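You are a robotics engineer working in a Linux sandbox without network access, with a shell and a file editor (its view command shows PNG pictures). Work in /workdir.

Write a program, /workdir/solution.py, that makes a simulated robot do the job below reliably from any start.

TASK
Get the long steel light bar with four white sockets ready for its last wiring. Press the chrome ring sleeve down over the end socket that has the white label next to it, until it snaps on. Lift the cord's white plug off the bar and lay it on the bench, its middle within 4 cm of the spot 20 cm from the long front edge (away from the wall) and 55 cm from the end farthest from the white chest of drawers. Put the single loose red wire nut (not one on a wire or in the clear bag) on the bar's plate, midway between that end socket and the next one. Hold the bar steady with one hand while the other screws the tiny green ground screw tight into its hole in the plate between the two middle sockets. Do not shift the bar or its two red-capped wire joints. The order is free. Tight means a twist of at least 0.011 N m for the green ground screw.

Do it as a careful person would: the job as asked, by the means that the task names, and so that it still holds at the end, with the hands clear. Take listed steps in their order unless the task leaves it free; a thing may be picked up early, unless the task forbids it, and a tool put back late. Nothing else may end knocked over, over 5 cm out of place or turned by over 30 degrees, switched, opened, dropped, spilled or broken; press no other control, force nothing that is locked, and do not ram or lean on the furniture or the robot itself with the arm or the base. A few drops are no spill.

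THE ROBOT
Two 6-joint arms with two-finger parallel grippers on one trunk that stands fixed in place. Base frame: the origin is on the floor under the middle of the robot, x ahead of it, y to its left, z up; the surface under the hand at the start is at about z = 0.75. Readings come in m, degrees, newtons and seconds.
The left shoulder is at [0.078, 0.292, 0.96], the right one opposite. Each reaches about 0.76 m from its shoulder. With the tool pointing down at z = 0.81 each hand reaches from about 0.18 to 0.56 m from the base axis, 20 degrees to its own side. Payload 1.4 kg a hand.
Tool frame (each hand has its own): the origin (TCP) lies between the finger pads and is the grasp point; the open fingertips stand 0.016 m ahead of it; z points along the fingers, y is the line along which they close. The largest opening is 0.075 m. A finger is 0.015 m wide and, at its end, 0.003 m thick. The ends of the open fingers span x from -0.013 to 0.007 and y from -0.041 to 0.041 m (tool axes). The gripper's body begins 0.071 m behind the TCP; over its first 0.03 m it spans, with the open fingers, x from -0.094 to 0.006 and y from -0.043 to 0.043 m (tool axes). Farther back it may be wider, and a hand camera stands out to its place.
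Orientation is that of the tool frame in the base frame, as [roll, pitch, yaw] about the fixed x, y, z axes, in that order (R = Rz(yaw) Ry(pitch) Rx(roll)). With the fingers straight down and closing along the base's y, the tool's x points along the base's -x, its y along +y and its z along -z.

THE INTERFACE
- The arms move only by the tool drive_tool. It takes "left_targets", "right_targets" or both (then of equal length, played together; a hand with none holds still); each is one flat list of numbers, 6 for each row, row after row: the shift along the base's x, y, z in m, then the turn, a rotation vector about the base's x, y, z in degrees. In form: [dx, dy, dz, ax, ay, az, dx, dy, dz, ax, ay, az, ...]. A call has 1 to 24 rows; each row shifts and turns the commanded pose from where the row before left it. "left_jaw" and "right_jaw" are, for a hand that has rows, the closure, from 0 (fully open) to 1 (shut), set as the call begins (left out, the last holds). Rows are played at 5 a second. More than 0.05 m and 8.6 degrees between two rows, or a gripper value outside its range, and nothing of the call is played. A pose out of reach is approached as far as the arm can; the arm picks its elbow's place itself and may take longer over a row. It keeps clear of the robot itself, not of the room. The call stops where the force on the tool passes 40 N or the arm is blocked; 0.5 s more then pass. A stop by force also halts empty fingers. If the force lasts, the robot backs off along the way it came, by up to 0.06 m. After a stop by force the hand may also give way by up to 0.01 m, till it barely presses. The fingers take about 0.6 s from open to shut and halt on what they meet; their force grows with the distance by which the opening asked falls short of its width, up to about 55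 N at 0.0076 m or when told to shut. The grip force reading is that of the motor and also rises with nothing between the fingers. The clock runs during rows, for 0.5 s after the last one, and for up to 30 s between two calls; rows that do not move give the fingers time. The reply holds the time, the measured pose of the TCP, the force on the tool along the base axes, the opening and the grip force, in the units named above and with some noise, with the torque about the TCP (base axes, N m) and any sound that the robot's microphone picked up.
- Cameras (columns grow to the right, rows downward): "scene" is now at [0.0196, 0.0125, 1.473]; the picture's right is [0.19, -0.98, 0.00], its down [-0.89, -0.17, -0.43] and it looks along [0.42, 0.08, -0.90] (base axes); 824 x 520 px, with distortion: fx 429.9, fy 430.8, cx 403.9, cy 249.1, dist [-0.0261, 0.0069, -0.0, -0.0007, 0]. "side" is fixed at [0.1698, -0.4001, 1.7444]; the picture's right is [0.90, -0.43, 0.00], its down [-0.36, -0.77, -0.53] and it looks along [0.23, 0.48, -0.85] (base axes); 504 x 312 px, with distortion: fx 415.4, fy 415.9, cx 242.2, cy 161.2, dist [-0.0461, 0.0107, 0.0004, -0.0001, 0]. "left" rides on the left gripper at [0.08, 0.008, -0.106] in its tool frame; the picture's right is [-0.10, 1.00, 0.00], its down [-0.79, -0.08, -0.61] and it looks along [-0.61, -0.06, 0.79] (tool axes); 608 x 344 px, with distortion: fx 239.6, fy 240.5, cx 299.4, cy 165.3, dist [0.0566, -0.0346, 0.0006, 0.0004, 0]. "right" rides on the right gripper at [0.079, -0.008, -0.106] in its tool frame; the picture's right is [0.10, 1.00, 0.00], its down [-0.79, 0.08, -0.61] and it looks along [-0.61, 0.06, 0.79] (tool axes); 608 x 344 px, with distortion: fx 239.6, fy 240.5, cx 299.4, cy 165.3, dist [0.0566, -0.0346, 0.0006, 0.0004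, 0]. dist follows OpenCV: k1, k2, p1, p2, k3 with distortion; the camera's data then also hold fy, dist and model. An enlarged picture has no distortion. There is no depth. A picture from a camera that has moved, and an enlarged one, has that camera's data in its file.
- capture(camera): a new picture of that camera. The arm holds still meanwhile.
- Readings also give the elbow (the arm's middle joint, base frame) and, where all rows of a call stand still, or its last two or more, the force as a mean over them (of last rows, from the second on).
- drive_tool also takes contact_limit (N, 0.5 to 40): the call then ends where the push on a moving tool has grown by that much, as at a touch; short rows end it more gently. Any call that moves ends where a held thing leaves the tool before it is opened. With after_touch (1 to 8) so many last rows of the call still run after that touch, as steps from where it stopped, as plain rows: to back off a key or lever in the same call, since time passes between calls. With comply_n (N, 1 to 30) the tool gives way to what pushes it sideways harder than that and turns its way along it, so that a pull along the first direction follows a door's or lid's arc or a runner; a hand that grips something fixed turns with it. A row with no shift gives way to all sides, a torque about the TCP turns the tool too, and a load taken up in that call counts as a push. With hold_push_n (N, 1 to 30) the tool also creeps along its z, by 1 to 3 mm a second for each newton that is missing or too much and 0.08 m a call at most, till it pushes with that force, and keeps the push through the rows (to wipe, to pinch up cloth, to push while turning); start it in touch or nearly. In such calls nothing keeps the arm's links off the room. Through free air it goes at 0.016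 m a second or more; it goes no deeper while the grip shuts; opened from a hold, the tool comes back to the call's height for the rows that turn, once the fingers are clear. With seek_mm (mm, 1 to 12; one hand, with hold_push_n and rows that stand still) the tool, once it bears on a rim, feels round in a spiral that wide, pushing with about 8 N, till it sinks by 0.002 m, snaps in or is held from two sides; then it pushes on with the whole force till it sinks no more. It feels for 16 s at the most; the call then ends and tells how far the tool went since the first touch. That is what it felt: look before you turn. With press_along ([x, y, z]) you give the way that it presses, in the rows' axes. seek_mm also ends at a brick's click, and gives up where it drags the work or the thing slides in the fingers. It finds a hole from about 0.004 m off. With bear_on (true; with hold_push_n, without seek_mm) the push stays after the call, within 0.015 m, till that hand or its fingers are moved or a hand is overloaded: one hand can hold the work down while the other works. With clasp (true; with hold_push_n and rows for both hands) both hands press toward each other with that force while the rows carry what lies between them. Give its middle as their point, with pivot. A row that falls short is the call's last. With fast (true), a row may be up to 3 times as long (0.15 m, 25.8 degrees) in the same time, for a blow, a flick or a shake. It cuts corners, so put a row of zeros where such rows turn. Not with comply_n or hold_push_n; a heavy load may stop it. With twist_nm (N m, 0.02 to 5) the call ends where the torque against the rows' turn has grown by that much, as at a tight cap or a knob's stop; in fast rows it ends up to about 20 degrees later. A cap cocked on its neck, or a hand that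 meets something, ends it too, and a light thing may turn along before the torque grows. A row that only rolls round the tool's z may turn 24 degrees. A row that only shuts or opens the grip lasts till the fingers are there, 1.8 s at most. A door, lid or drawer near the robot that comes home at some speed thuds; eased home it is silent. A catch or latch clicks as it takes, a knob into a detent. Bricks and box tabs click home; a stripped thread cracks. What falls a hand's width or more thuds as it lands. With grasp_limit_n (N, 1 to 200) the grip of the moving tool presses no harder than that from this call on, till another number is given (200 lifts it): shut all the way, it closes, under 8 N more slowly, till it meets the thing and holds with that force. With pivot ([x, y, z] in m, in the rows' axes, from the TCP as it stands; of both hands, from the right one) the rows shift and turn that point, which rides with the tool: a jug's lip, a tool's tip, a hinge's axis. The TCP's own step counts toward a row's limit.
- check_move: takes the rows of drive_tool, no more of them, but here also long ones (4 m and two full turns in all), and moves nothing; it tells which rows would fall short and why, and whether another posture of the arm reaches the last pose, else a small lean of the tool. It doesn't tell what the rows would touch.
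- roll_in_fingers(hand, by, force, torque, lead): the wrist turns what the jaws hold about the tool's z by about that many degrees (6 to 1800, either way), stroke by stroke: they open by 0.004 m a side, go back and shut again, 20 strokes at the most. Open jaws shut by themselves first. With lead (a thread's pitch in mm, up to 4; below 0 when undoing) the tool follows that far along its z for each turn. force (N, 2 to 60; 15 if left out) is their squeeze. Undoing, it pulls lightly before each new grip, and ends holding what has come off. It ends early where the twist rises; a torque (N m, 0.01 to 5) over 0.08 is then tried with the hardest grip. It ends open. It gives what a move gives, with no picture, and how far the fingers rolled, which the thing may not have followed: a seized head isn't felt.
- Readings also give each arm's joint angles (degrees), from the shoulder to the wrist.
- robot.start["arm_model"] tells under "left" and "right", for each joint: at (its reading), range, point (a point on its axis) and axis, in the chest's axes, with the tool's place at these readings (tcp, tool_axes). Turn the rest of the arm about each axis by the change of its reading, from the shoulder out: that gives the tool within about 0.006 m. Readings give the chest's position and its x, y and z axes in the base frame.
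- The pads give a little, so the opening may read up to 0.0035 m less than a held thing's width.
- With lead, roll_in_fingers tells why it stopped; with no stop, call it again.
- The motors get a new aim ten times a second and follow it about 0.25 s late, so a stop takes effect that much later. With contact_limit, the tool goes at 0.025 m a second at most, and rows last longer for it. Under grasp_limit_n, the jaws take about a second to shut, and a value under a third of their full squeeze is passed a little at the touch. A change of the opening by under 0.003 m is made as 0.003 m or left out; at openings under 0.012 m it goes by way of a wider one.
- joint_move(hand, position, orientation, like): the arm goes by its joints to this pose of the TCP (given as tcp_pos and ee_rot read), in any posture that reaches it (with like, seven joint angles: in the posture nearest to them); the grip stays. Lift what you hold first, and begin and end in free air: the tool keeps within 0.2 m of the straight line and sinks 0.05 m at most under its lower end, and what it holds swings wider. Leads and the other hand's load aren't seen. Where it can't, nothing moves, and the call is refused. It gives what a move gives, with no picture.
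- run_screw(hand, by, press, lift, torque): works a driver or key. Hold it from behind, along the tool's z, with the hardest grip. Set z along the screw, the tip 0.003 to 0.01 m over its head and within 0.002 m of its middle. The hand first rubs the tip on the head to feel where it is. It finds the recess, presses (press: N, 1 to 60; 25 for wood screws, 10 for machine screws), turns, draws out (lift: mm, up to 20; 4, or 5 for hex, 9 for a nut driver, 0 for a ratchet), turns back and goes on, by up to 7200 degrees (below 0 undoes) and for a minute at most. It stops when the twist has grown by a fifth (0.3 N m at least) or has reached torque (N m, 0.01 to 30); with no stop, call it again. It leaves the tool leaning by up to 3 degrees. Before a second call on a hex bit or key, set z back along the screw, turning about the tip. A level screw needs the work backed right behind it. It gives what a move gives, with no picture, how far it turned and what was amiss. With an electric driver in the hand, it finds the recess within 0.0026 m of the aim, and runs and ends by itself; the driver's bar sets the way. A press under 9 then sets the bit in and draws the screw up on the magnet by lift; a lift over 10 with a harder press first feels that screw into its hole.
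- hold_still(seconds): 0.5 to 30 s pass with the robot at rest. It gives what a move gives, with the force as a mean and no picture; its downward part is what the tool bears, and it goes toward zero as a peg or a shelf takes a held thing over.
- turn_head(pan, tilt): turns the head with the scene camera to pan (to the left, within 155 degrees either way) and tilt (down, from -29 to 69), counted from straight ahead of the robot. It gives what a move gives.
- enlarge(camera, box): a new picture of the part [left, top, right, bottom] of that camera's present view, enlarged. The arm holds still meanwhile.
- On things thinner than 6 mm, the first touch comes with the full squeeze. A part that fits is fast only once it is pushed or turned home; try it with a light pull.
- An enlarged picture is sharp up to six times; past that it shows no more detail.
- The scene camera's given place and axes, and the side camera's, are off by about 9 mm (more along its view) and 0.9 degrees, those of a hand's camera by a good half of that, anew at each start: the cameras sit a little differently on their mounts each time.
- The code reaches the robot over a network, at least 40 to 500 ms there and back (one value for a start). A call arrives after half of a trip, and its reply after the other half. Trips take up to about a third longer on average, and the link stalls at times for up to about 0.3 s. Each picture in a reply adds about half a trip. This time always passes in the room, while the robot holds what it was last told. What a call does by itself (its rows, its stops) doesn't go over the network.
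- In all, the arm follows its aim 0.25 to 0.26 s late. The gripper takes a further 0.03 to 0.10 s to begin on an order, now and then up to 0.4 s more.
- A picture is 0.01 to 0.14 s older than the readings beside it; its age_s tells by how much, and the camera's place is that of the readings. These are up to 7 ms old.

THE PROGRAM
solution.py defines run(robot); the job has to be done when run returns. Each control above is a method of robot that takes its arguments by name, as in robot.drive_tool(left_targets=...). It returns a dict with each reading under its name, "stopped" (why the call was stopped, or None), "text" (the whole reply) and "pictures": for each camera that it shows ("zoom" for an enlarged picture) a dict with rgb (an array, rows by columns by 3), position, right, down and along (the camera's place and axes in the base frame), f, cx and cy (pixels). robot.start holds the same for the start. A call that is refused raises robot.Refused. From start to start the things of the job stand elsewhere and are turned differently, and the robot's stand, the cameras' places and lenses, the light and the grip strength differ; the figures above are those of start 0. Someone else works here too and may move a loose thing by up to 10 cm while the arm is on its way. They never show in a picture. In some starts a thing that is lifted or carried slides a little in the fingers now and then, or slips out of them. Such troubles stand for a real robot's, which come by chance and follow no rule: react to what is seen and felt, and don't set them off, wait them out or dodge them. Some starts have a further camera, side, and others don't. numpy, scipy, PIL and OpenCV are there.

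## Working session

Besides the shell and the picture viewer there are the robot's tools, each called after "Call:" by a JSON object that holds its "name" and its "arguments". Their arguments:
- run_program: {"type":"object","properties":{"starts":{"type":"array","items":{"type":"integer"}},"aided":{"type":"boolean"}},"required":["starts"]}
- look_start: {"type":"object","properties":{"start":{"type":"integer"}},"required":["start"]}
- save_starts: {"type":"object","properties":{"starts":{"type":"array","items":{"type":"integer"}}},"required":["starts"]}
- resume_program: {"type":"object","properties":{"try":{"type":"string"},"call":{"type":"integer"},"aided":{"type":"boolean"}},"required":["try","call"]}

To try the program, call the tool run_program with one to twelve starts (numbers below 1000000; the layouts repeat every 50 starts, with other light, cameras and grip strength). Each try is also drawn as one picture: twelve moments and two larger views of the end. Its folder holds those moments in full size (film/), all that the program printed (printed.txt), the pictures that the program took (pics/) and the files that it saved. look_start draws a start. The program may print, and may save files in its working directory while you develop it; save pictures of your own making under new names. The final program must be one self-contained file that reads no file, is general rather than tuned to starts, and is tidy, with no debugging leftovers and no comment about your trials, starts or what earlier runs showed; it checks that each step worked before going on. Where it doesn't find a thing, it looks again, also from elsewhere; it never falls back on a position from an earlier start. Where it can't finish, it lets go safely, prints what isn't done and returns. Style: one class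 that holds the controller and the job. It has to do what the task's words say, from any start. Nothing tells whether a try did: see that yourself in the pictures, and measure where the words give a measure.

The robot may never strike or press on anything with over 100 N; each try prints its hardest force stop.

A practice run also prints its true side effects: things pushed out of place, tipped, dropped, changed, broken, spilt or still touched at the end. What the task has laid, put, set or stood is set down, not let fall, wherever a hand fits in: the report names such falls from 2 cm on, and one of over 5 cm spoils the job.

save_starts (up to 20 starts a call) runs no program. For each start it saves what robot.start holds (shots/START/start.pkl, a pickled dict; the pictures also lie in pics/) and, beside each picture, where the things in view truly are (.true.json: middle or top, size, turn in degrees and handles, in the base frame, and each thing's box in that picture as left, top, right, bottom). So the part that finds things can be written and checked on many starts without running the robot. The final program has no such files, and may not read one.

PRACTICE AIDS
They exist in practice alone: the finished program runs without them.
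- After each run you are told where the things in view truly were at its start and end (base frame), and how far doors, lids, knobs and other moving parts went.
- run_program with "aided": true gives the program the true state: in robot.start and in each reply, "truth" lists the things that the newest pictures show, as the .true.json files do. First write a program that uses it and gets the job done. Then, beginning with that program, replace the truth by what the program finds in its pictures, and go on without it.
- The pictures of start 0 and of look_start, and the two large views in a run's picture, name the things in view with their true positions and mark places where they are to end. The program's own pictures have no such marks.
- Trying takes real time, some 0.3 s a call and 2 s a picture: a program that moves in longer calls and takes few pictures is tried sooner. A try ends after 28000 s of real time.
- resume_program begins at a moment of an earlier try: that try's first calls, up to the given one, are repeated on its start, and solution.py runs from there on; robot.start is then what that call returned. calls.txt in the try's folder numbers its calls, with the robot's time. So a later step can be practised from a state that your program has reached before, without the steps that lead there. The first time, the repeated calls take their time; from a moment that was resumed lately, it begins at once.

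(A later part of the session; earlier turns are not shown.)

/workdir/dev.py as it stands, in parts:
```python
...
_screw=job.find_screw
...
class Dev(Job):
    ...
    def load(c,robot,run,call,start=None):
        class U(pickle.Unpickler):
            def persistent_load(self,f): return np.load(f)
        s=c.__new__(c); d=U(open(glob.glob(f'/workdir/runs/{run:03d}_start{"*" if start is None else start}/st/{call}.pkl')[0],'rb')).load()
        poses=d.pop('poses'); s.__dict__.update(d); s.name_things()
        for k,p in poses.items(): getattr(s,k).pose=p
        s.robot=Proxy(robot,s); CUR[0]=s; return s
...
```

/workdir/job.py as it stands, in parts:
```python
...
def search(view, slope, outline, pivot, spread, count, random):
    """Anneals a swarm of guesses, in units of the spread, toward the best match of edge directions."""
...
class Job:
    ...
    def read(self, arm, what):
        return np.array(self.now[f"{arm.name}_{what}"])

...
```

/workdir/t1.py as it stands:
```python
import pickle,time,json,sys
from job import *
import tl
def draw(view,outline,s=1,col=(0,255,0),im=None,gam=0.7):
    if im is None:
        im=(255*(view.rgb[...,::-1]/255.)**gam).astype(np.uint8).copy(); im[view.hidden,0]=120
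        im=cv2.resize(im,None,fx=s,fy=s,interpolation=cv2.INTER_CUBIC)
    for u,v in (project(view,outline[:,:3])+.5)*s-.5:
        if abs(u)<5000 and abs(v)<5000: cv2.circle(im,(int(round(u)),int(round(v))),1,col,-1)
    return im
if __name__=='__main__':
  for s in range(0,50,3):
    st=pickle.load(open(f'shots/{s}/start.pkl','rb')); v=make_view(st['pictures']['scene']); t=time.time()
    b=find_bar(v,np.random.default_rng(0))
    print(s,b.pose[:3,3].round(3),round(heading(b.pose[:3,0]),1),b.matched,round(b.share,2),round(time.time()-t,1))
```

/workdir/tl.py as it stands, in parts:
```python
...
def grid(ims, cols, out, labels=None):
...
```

View /workdir/v/a.png

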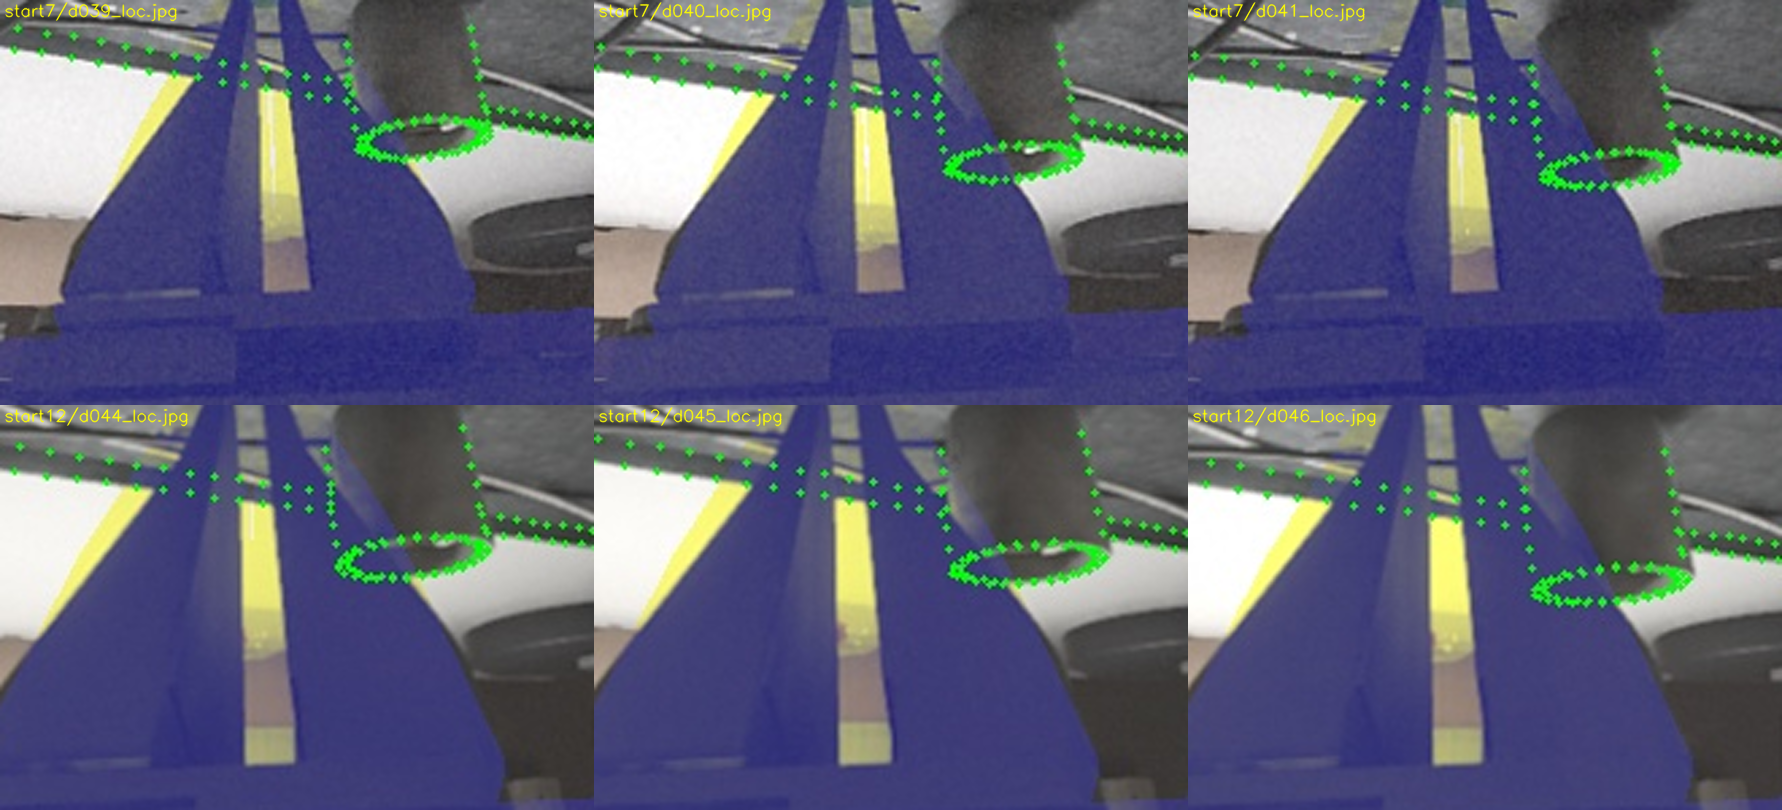

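```bash
cd /workdir && cat > t21.py <<'EOF'
from dev import *
from tl import grid
ims=[];L=[]
import re
for s in (7,12,13,25):
    log=open(f'runs/043_start{s}/log.txt').read().split('\n')
    ns=[int(re.search(r'fit#(\d+)',l).group(1)) for l in log if 'fit#' in l and 'screw' in l and 17<float(l.split('[')[1].split(']')[0].split()[2])<30]
    for n in ns[:1]:
        v,bar=pickle.load(open(f'runs/043_start{s}/d{n:03d}_screw.pkl','rb'))
        im=cv2.cvtColor(np.clip(v.rgb*1.6,0,255).astype(np.uint8),cv2.COLOR_RGB2BGR).copy()
        ims.append(im); L.append(f'{s} {n}')
    ns=[int(re.search(r'locate#(\d+)',l).group(1)) for l in log if 'locate#' in l and 'left' in l and abs(float(l.split('tip [')[1].split()[0].strip(']'))+25)<6 and 12<float(l.split('tip [')[1].split(']')[0].split()[2])<45]
    for n in ns[-2:] if s!=7 else ns[1:3]:
        f=f'runs/043_start{s}/d{n:03d}_loc.jpg'; im=cv2.imread(f); ims.append(cv2.resize(im[70:165,225:393],None,fx=3.6,fy=3.6,interpolation=cv2.INTER_CUBIC)); L.append(f[9:])
grid(ims,3,'v/a.png',L)
EOF
python t21.py
```

```text
(no output)
```

View /workdir/v/a.png

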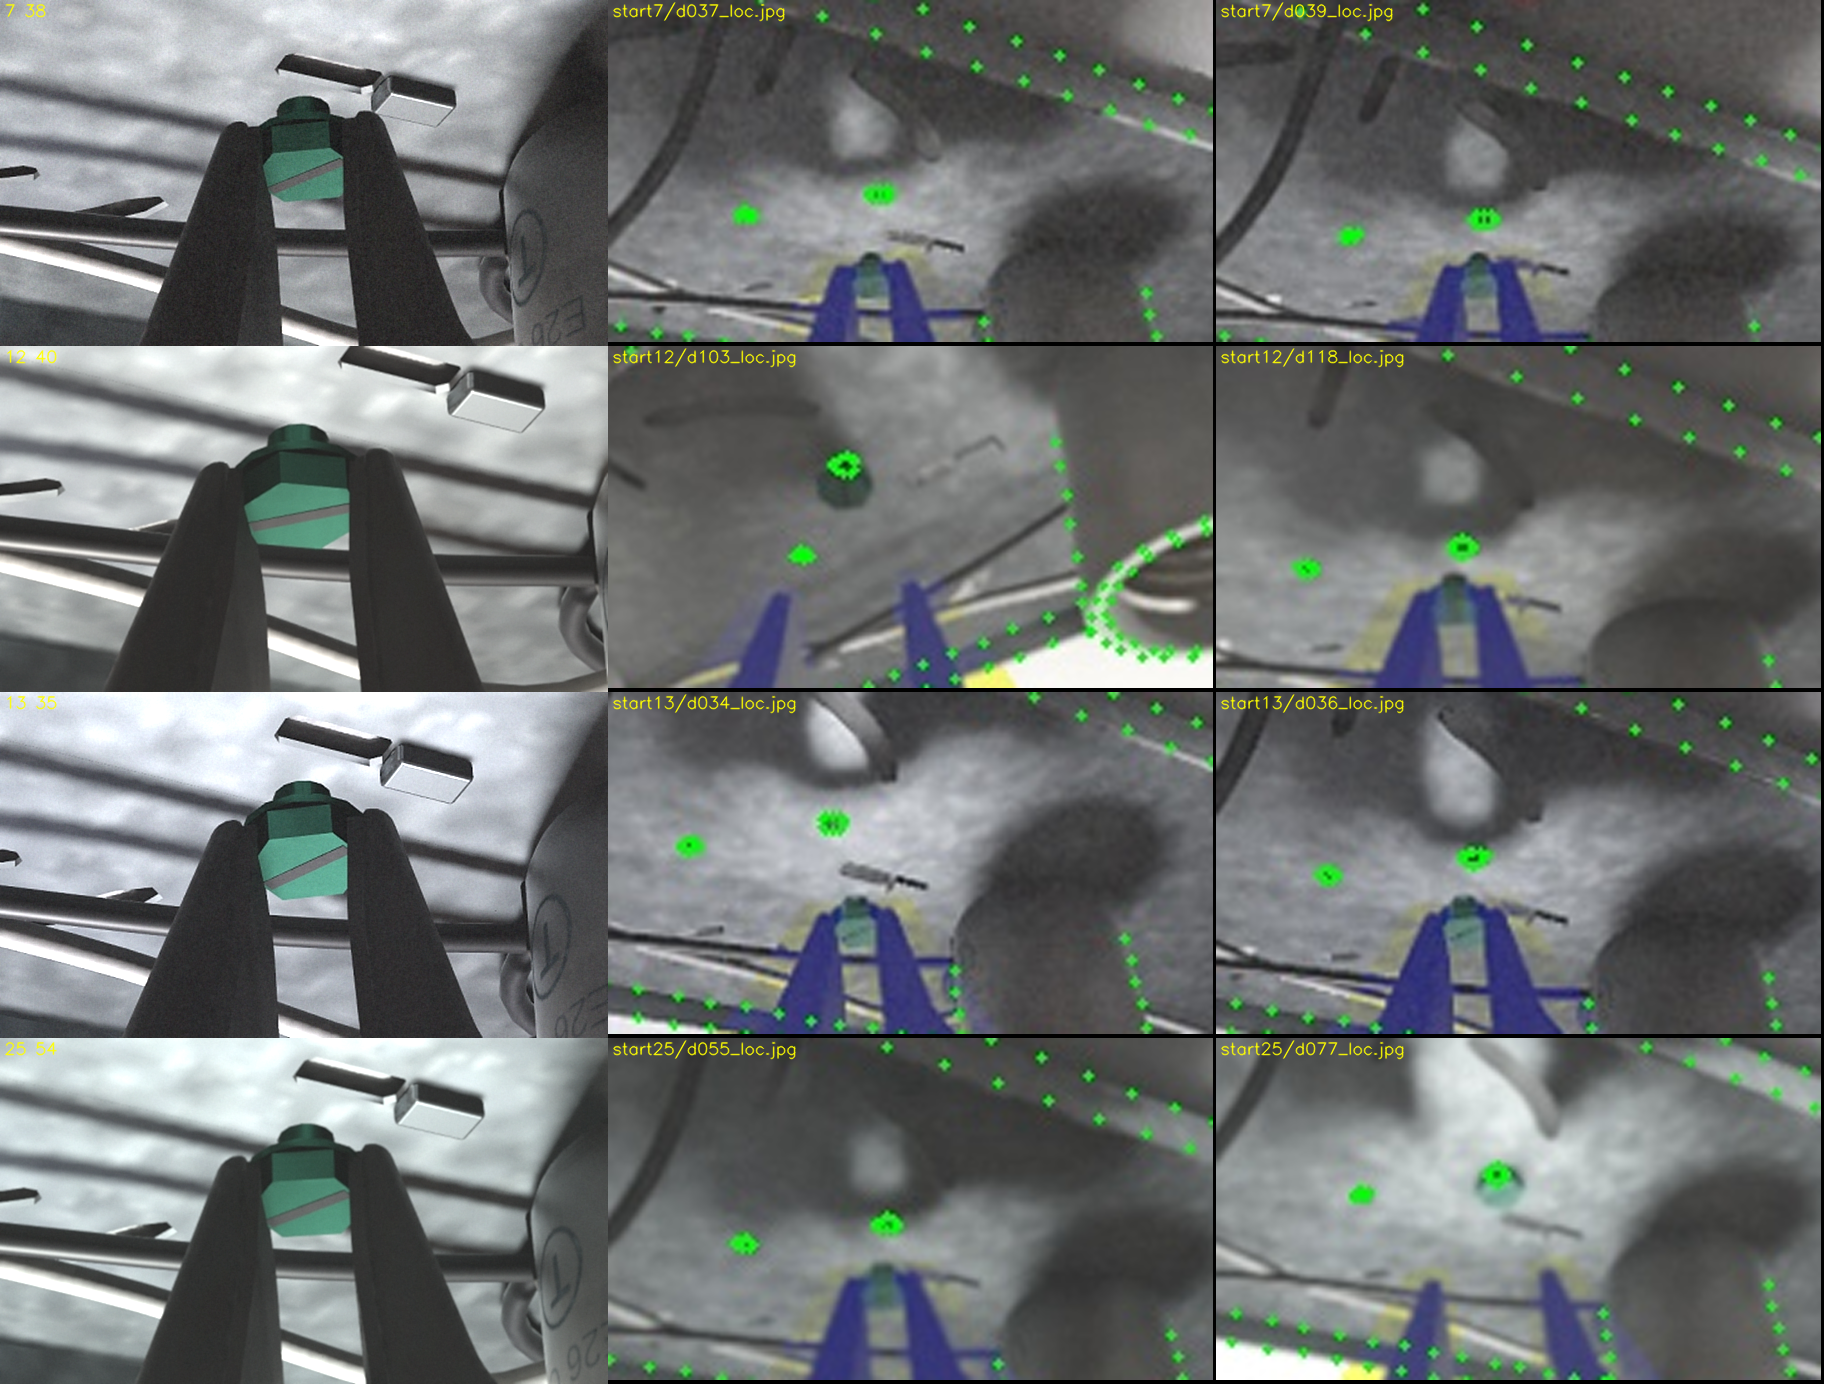

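```bash
cd /workdir && for r in 043_start7 043_start9 043_start12 043_start13 043_start25 042_start4 039_start2 039_start3 039_start6; do echo -n "$r: "; grep -E 'fit#.*screw' runs/$r/log.txt | grep -E '\[ *-14' | sed -e 's/.*\[//' -e 's/\].*//' | awk '{printf "(%s %s %s) ",$1,$2,$3}' | cut -c1-200; echo; done; grep -v -E '^  (speck|cord)' runs/043_start25/log.txt | awk '/> place_nut @677/{p=1} p' | cut -c1-220
```

```text
043_start7: (-143.8 77.2 6.4) (-143.8 77.6 6.) (-143.5 77.8 6.7) (-143.8 78.2 6.5) (-143.8 78.4 6.2) (-143.2 78.4 6.4) 

043_start9: (-144.8 77.2 6.6) (-146.8 76.7 7.) (-146.9 76.7 7.4) 

043_start12: (-143.5 78.5 5.6) (-144.1 78. 5.8) (-144.8 78.5 6.) (-144.3 79.2 5.8) 

043_start13: (-144.5 77.1 7.2) (-144. 76.5 7.6) (-144.9 76.8 6.8) 

043_start25: (-145. 77.2 7.5) (-144. 76.1 7.7) (-144.8 77.1 7.7) (-145. 76.3 7.8) (-144.8 76.6 8.2) (-145.4 76.3 8.) (-145. 76.5 7.9) (-145.1 77.7 9.2) (-142.7 81.2 6.8) (-142.8 80.9 7.) (-143.4 81.3 6.8) 

042_start4: (-144.2 77.5 6.5) (-145.4 76.7 7.) (-145. 77.5 6.9) (-144.3 77.5 6.8) (-144.3 76.8 6.7) (-144.1 76.5 7.3) (-143.9 76.4 7.6) (-143.8 76. 7.3) (-144.9 76.3 7.6) (-144.5 77. 7.5) 

039_start2: (-143.7 78.5 5.9) (-143.7 78.7 6.4) (-143.1 78.5 6.5) (-142.5 78.3 6.5) (-142.1 78. 6.5) (-142.3 78.1 6.8) (-142.4 78.2 7.) (-142.7 75.5 34.2) 

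039_start3: (-143.9 79.3 7.5) (-142.5 78.8 7.6) (-142.4 78.8 8.) (-142.1 78.7 34.9) 

039_start6: (-144.7 78.7 6.9) (-144.1 78.8 7.5) (-143.3 78.9 7.6) (-142.6 78.5 7.5) (-142. 78.7 7.3) (-142.1 78.8 7.8) (-142.7 79. 7.6) (-140.1 79.5 40.1) 

> place_nut @677 
> seek @677 wire nut
  fit#95 bar 168 0.28 [-11.3  -1.3   0. ] yaw 1 tilt 0
  nuts#96 [([147.0, -201.6, 12.0], 1, 0.86), ([14.5, -84.2, 6.0], 0, 0.86), ([-4.1, -77.2, 6.0], 0, 0.85), ([-128.7, 273.4, 6.0], 0, 0.68)]
< seek @677-680 None R tip [ 488.2 -301.7  192.7] yaw 54 lean 1 w 74.9 Fz 0.8 at [ 147.  -201.6   12. ] truth [([148, -202, 12], -60.0, 0)]
> close_in @680 wire nut
  locate#97 right  129 0.46 tw [ 5.6  2.  -3.9] [-0.1 -0.  -0. ] tip [ 148.6 -206.    65.8] 1.3
  nuts#98 [([145.0, -219.5, 12.0], 1, 0.87)]
  locate#99 right  125 0.46 tw [-0.6  2.1 -0.4] [ 0.1 -0.   0.1] tip [ 149.  -217.9   69.3] 1.2
  nuts#100 [([145.6, -220.1, 12.0], 1, 0.86)]
< settle @688-690 True R tip [ 145.3 -220.4   31.7] yaw 120 lean 27 w 33.5 Fz 2.2 miss [-0.3  0.2  0.7]
  locate#101 right  129 0.52 tw [-1.   0.3 -0.3] [0.  0.1 0.1] tip [ 145.8 -219.4   32. ] 1.3
  nuts#102 [([146.5, -219.2, 12.0], 1, 0.86), ([17.3, -78.0, 6.0], 0, 0.79)]
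< settle @692-695 True R tip [ 145.8 -218.5   10.3] yaw 120 lean 27 w 33.5 Fz 1.6 miss [0.7 0.7 1.3]
< close_in @680-695 None R tip [ 145.8 -218.5   10.3] yaw 120 lean 27 w 33.5 Fz 1.6 at [ 146.5 -219.2   12. ] truth [([148, -202, 12], -60.0, 0)]
< grip @695-696 None R tip [ 146.2 -218.5    9.2] yaw 120 lean 27 w 10.4 Fz 1.9 
  locate#103 right  240 0.55 tw [-2.8 -4.2  6. ] [ 0.4 -0.3 -0. ] tip [139.4   3.8  26.3] 1.5
< settle @701-707 True R tip [145.6  -2.4  16.2] yaw 109 lean 25 w 10.4 Fz -1.8 miss [-0.  -0.7 -0.5]
< lower @707-722  R tip [144.6  -0.6  12. ] yaw 109 lean 26 w 10.4 Fz 2.5 miss [1.6 0.4 1.7]
< release @722-723 None R tip [144.9  -0.5  11.9] yaw 108 lean 26 w 34.5 Fz 0.7 
< place_nut @677-723 False 124s
> place_nut @723 
> seek @723 wire nut
< rise @723-727 None R tip [145.   -2.   17.8] yaw 108 lean 26 w 34.5 Fz -0.3 
< withdraw @723-728 None R tip [145.5  -2.   55.1] yaw 108 lean 30 w 34.5 Fz -0.6 
  fit#104 bar 100 0.27 [-11.6   4.7   0. ] yaw 1 tilt 0
  nuts#105 [([-4.0, -77.7, 6.0], 0, 0.89), ([15.0, -84.2, 6.0], 0, 0.89), ([131.4, 21.3, 12.0], 1, 0.81)]
< seek @723-731 None R tip [ 489.5 -302.2  199.1] yaw 53 lean 0 w 34.5 Fz 0.7 at [131.4  21.3  12. ] truth [([132, 19, 14], -85.0, 0)]
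> close_in @731 wire nut
  locate#106 right  262 0.69 tw [-2.3  2.2  0.6] [0.  0.  0.2] tip [133.7  21.8  65.5] 1.5
  nuts#107 [([142.2, 8.0, 12.0], 1, 0.86)]
  locate#108 right  279 0.62 tw [ 0.5 -2.2  0.9] [-0.  -0.1 -0.1] tip [137.6   9.   67.1] 1.2
  nuts#109 [([139.1, 15.9, 6.0], 0, 0.85)]
< settle @739-740 True R tip [138.9  15.6  28.5] yaw 114 lean 28 w 34.5 Fz 2.2 miss [-0.3  0.1  3.5]
  locate#110 right  279 0.6 tw [ 0.6  0.4 -1.3] [ 0.1  0.  -0. ] tip [139.3  15.   29.8] 1.3
  nuts#111 [([131.8, 27.8, 6.0], 0, 0.64)]
  locate#112 right  272 0.6 tw [0.1 0.2 1.3] [ 0.1 -0.  -0. ] tip [135.7  20.2  37.6] 1.3
  nuts#113 [([132.9, 24.8, 6.0], 0, 0.64)]
< settle @745-748 True R tip [132.6  25.1  27.1] yaw 113 lean 30 w 34.5 Fz 0.6 miss [0.3 0.4 2.1]
  locate#114 right  234 0.55 tw [-0.7  1.3 -1. ] [-0.1  0.1  0.1] tip [134.   25.7  28.2] 1.3
  nuts#115 [([134.2, 23.2, 6.0], 0, 0.78)]
< settle @750-764 False R tip [132.4  26.9   8. ] yaw 114 lean 32 w 34.5 Fz 10.3 miss [3.4 2.2 5. ]
< close_in @731-764 None R tip [132.4  26.9   8. ] yaw 114 lean 32 w 34.5 Fz 10.3 at [134.2  23.2   6. ] truth [([132, 22, 14], -84.0, 0)]
< grip @764-765 RAISED Slipped("the right hand's grip has missed")
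< place_nut @723-765 RAISED Slipped("the right hand's grip has missed")
> let_go @765 right
< release @765-766 None R tip [128.   37.2   5. ] yaw 114 lean 34 w 14.0 Fz 6.7 
< rise @766-778 None R tip [132.4  19.1  10.3] yaw 113 lean 27 w 14.0 Fz 0.7 
< withdraw @766-780 None R tip [132.5  18.2  61.8] yaw 113 lean 33 w 14.0 Fz -1.7 
< let_go @765-780 None R tip [132.5  18.2  61.8] yaw 113 lean 33 w 14.0 Fz -1.7 
> place_nut @780 
> seek @780 wire nut
  fit#116 bar 293 0.73 [-8.7 -2.   0. ] yaw 1 tilt 0
  nuts#117 [([0.8, -79.9, 6.0], 0, 0.88), ([21.5, -89.7, 6.0], 0, 0.88), ([143.7, 8.4, 12.0], 1, 0.8)]
< seek @780-783 None R tip [ 486.  -300.1  205.9] yaw 54 lean 1 w 14.0 Fz 0.6 at [143.7   8.4  12. ] truth [([136, 7, 14], -87.0, 0)]
< place_nut @780-783 True 8s
robot time 1425.9 calls 783
```

```bash
cd /workdir && for s in 7 12 13 25; do echo == $s; awk '/> tighten_screw/{p=1} /^< tighten_screw/{p=0} p' runs/043_start$s/log.txt | python -c "
import sys,re
out=[]
for l in sys.stdin:
    f=lambda s:[float(x) for x in s.split()]
    if 'fit#' in l: top=f(re.search(r'\[(.*?)\]',l).group(1))
    if l.startswith('< lower'): miss=f(re.search(r'miss \[(.*?)\]',l).group(1)); a,b=map(int,re.search(r'@(\d+)-(\d+)',l).groups())
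    if l.startswith('< grip'):
        m=re.search(r'tip \[(.*?)\].* w (\S+) Fz (\S+)',l); tip=f(m.group(1)); g=(round(top[2],1),miss,b-a,round(tip[2]-3.1,1),m.group(2),m.group(3))
    if l.startswith('< turn_screw') and ' w 1' not in l:
        m=re.search(r'\], (-?[\d.]+), ',l); print(g,m and m.group(1))
" | head -15; done
```

```text
== 7
(9.1, [-0.4, 0.4, 0.6], 10, 3.7, '7.0', '1.0') -144.0
(8.8, [-0.5, 0.3, 0.2], 5, 3.7, '6.8', '1.2') 157.0
(8.9, [-0.6, -0.7, -0.4], 7, 4.3, '6.5', '0.9') 96.0
(8.8, [-1.3, 0.7, -0.9], 6, 3.5, '7.0', '1.8') 37.0
(8.7, [0.5, -0.2, 0.7], 6, 3.8, '6.8', '1.4') -24.0
(8.4, [1.2, -0.8, -0.0], 6, 3.7, '6.6', '1.1') -83.0
(8.2, [-0.5, 0.1, 0.5], 6, 3.7, '6.5', '2.2') -145.0
(8.0, [2.7, -2.0, 0.5], 7, 3.6, '7.0', '2.4') 156.0
(7.9, [0.4, -0.2, 0.2], 6, 3.5, '6.8', '2.3') 96.0
(8.3, [1.8, -1.8, 0.4], 6, 3.5, '6.6', '2.3') 35.0
(7.8, [-0.4, 0.3, 0.5], 4, 3.7, '6.6', '1.5') -23.0
(7.5, [0.7, -0.6, -0.2], 6, 3.6, '6.6', '1.7') -27.0
(7.5, [0.7, -0.6, -0.2], 6, 3.6, '6.6', '1.7') -29.0
== 12
(8.5, [-0.4, -0.2, 0.5], 9, 3.2, '6.8', '2.3') -86.0
(8.4, [1.8, -0.8, -0.3], 7, 3.1, '6.8', '2.8') -143.0
(8.1, [-0.4, 0.1, -0.3], 4, 3.8, '6.4', '1.6') 153.0
(7.9, [-1.7, 0.4, -0.3], 6, 3.2, '6.8', '2.6') 94.0
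(7.9, [-1.3, 0.5, 0.6], 4, 5.1, '6.8', '2.0') 34.0
(7.7, [0.5, 0.0, 0.0], 7, 3.0, '6.8', '2.3') -24.0
(7.6, [-1.2, 0.1, 0.4], 4, 3.0, '6.8', '2.8') -84.0
(7.5, [-0.7, -0.1, 0.0], 7, 3.2, '6.6', '1.9') -146.0
(7.3, [-1.5, 0.3, 0.1], 4, 3.0, '6.6', '1.8') 156.0
(7.4, [0.4, -0.0, 0.5], 5, 2.9, '6.6', '2.6') 96.0
(7.3, [-0.3, -0.6, 0.1], 7, 3.2, '6.6', '2.3') 35.0
(6.6, [0.8, -1.2, 0.1], 5, 2.8, '6.6', '2.7') 32.0
(6.6, [0.8, -1.2, 0.1], 5, 2.8, '6.6', '2.7') 31.0
== 13
(9.4, [1.3, -0.8, -0.6], 9, 4.7, '7.0', '3.7') -147.0
(9.0, [-0.1, -0.5, 0.0], 5, 4.6, '7.0', '2.0') 152.0
(9.4, [-1.0, 0.3, -0.6], 7, 3.5, '6.7', '2.3') 94.0
(8.7, [-1.2, 0.5, -1.5], 8, 3.4, '6.7', '1.3') 33.0
(8.5, [0.3, -0.1, 0.6], 7, 4.5, '7.0', '1.8') -29.0
(8.7, [0.6, 0.8, -0.2], 9, 3.5, '6.7', '1.9') -87.0
(8.5, [2.5, -2.1, 0.6], 8, 3.3, '6.7', '1.1') -146.0
(8.0, [-0.9, 0.0, -0.4], 4, 3.6, '6.7', '1.6') 152.0
(8.2, [0.2, -0.4, -0.0], 8, 3.4, '6.7', '3.6') 94.0
(8.1, [0.9, -1.1, 0.3], 7, 3.4, '6.7', '1.2') 33.0
(7.9, [0.7, -1.1, 0.6], 5, 3.1, '7.0', '3.2') -25.0
(7.8, [-0.8, 1.0, -0.3], 6, 3.6, '6.7', '2.8') -26.0
(7.8, [-0.8, 1.0, -0.3], 6, 3.6, '6.7', '2.8') -25.0
(8.1, [-0.1, -0.4, -1.7], 9, 3.5, '6.4', '2.2') -27.0
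(8.1, [-0.1, -0.4, -1.7], 9, 3.5, '6.4', '2.2') -30.0
== 25
(8.6, [-0.4, -0.6, -0.0], 9, 3.5, '7.0', '3.0') -144.0
(8.1, [1.5, -0.4, -0.2], 8, 3.2, '6.8', '2.5') 155.0
(8.4, [-1.4, 0.8, -1.0], 6, 3.6, '6.8', '1.7') 96.0
(8.2, [-0.7, 0.4, 0.1], 5, 3.4, '6.6', '1.4') 36.0
(8.2, [1.2, -1.0, 0.1], 9, 3.4, '6.8', '2.9') -26.0
(7.7, [0.4, -0.4, -0.5], 4, 3.6, '6.6', '1.8') -83.0
(8.0, [-0.6, -0.5, 0.4], 5, 3.7, '6.8', '3.0') -146.0
(7.9, [-1.1, 0.4, -1.1], 7, 3.3, '6.8', '1.9') 154.0
(7.5, [-0.8, 0.2, -1.4], 5, 3.0, '6.8', '1.6') 97.0
(7.8, [-0.4, -0.5, -0.6], 6, 3.3, '6.6', '1.8') 33.0
(7.2, [-1.3, 0.9, -0.8], 6, 3.3, '6.8', '2.0') -24.0
(7.2, [1.1, -1.0, 0.2], 7, 3.2, '6.6', '3.0') -25.0
(7.2, [1.1, -1.0, 0.2], 7, 3.2, '6.6', '3.0') -27.0
(6.8, [-1.1, 0.6, -0.7], 8, 2.6, '6.8', '2.1') -25.0
(6.8, [-1.1, 0.6, -0.7], 8, 2.6, '6.8', '2.1') -26.0
```

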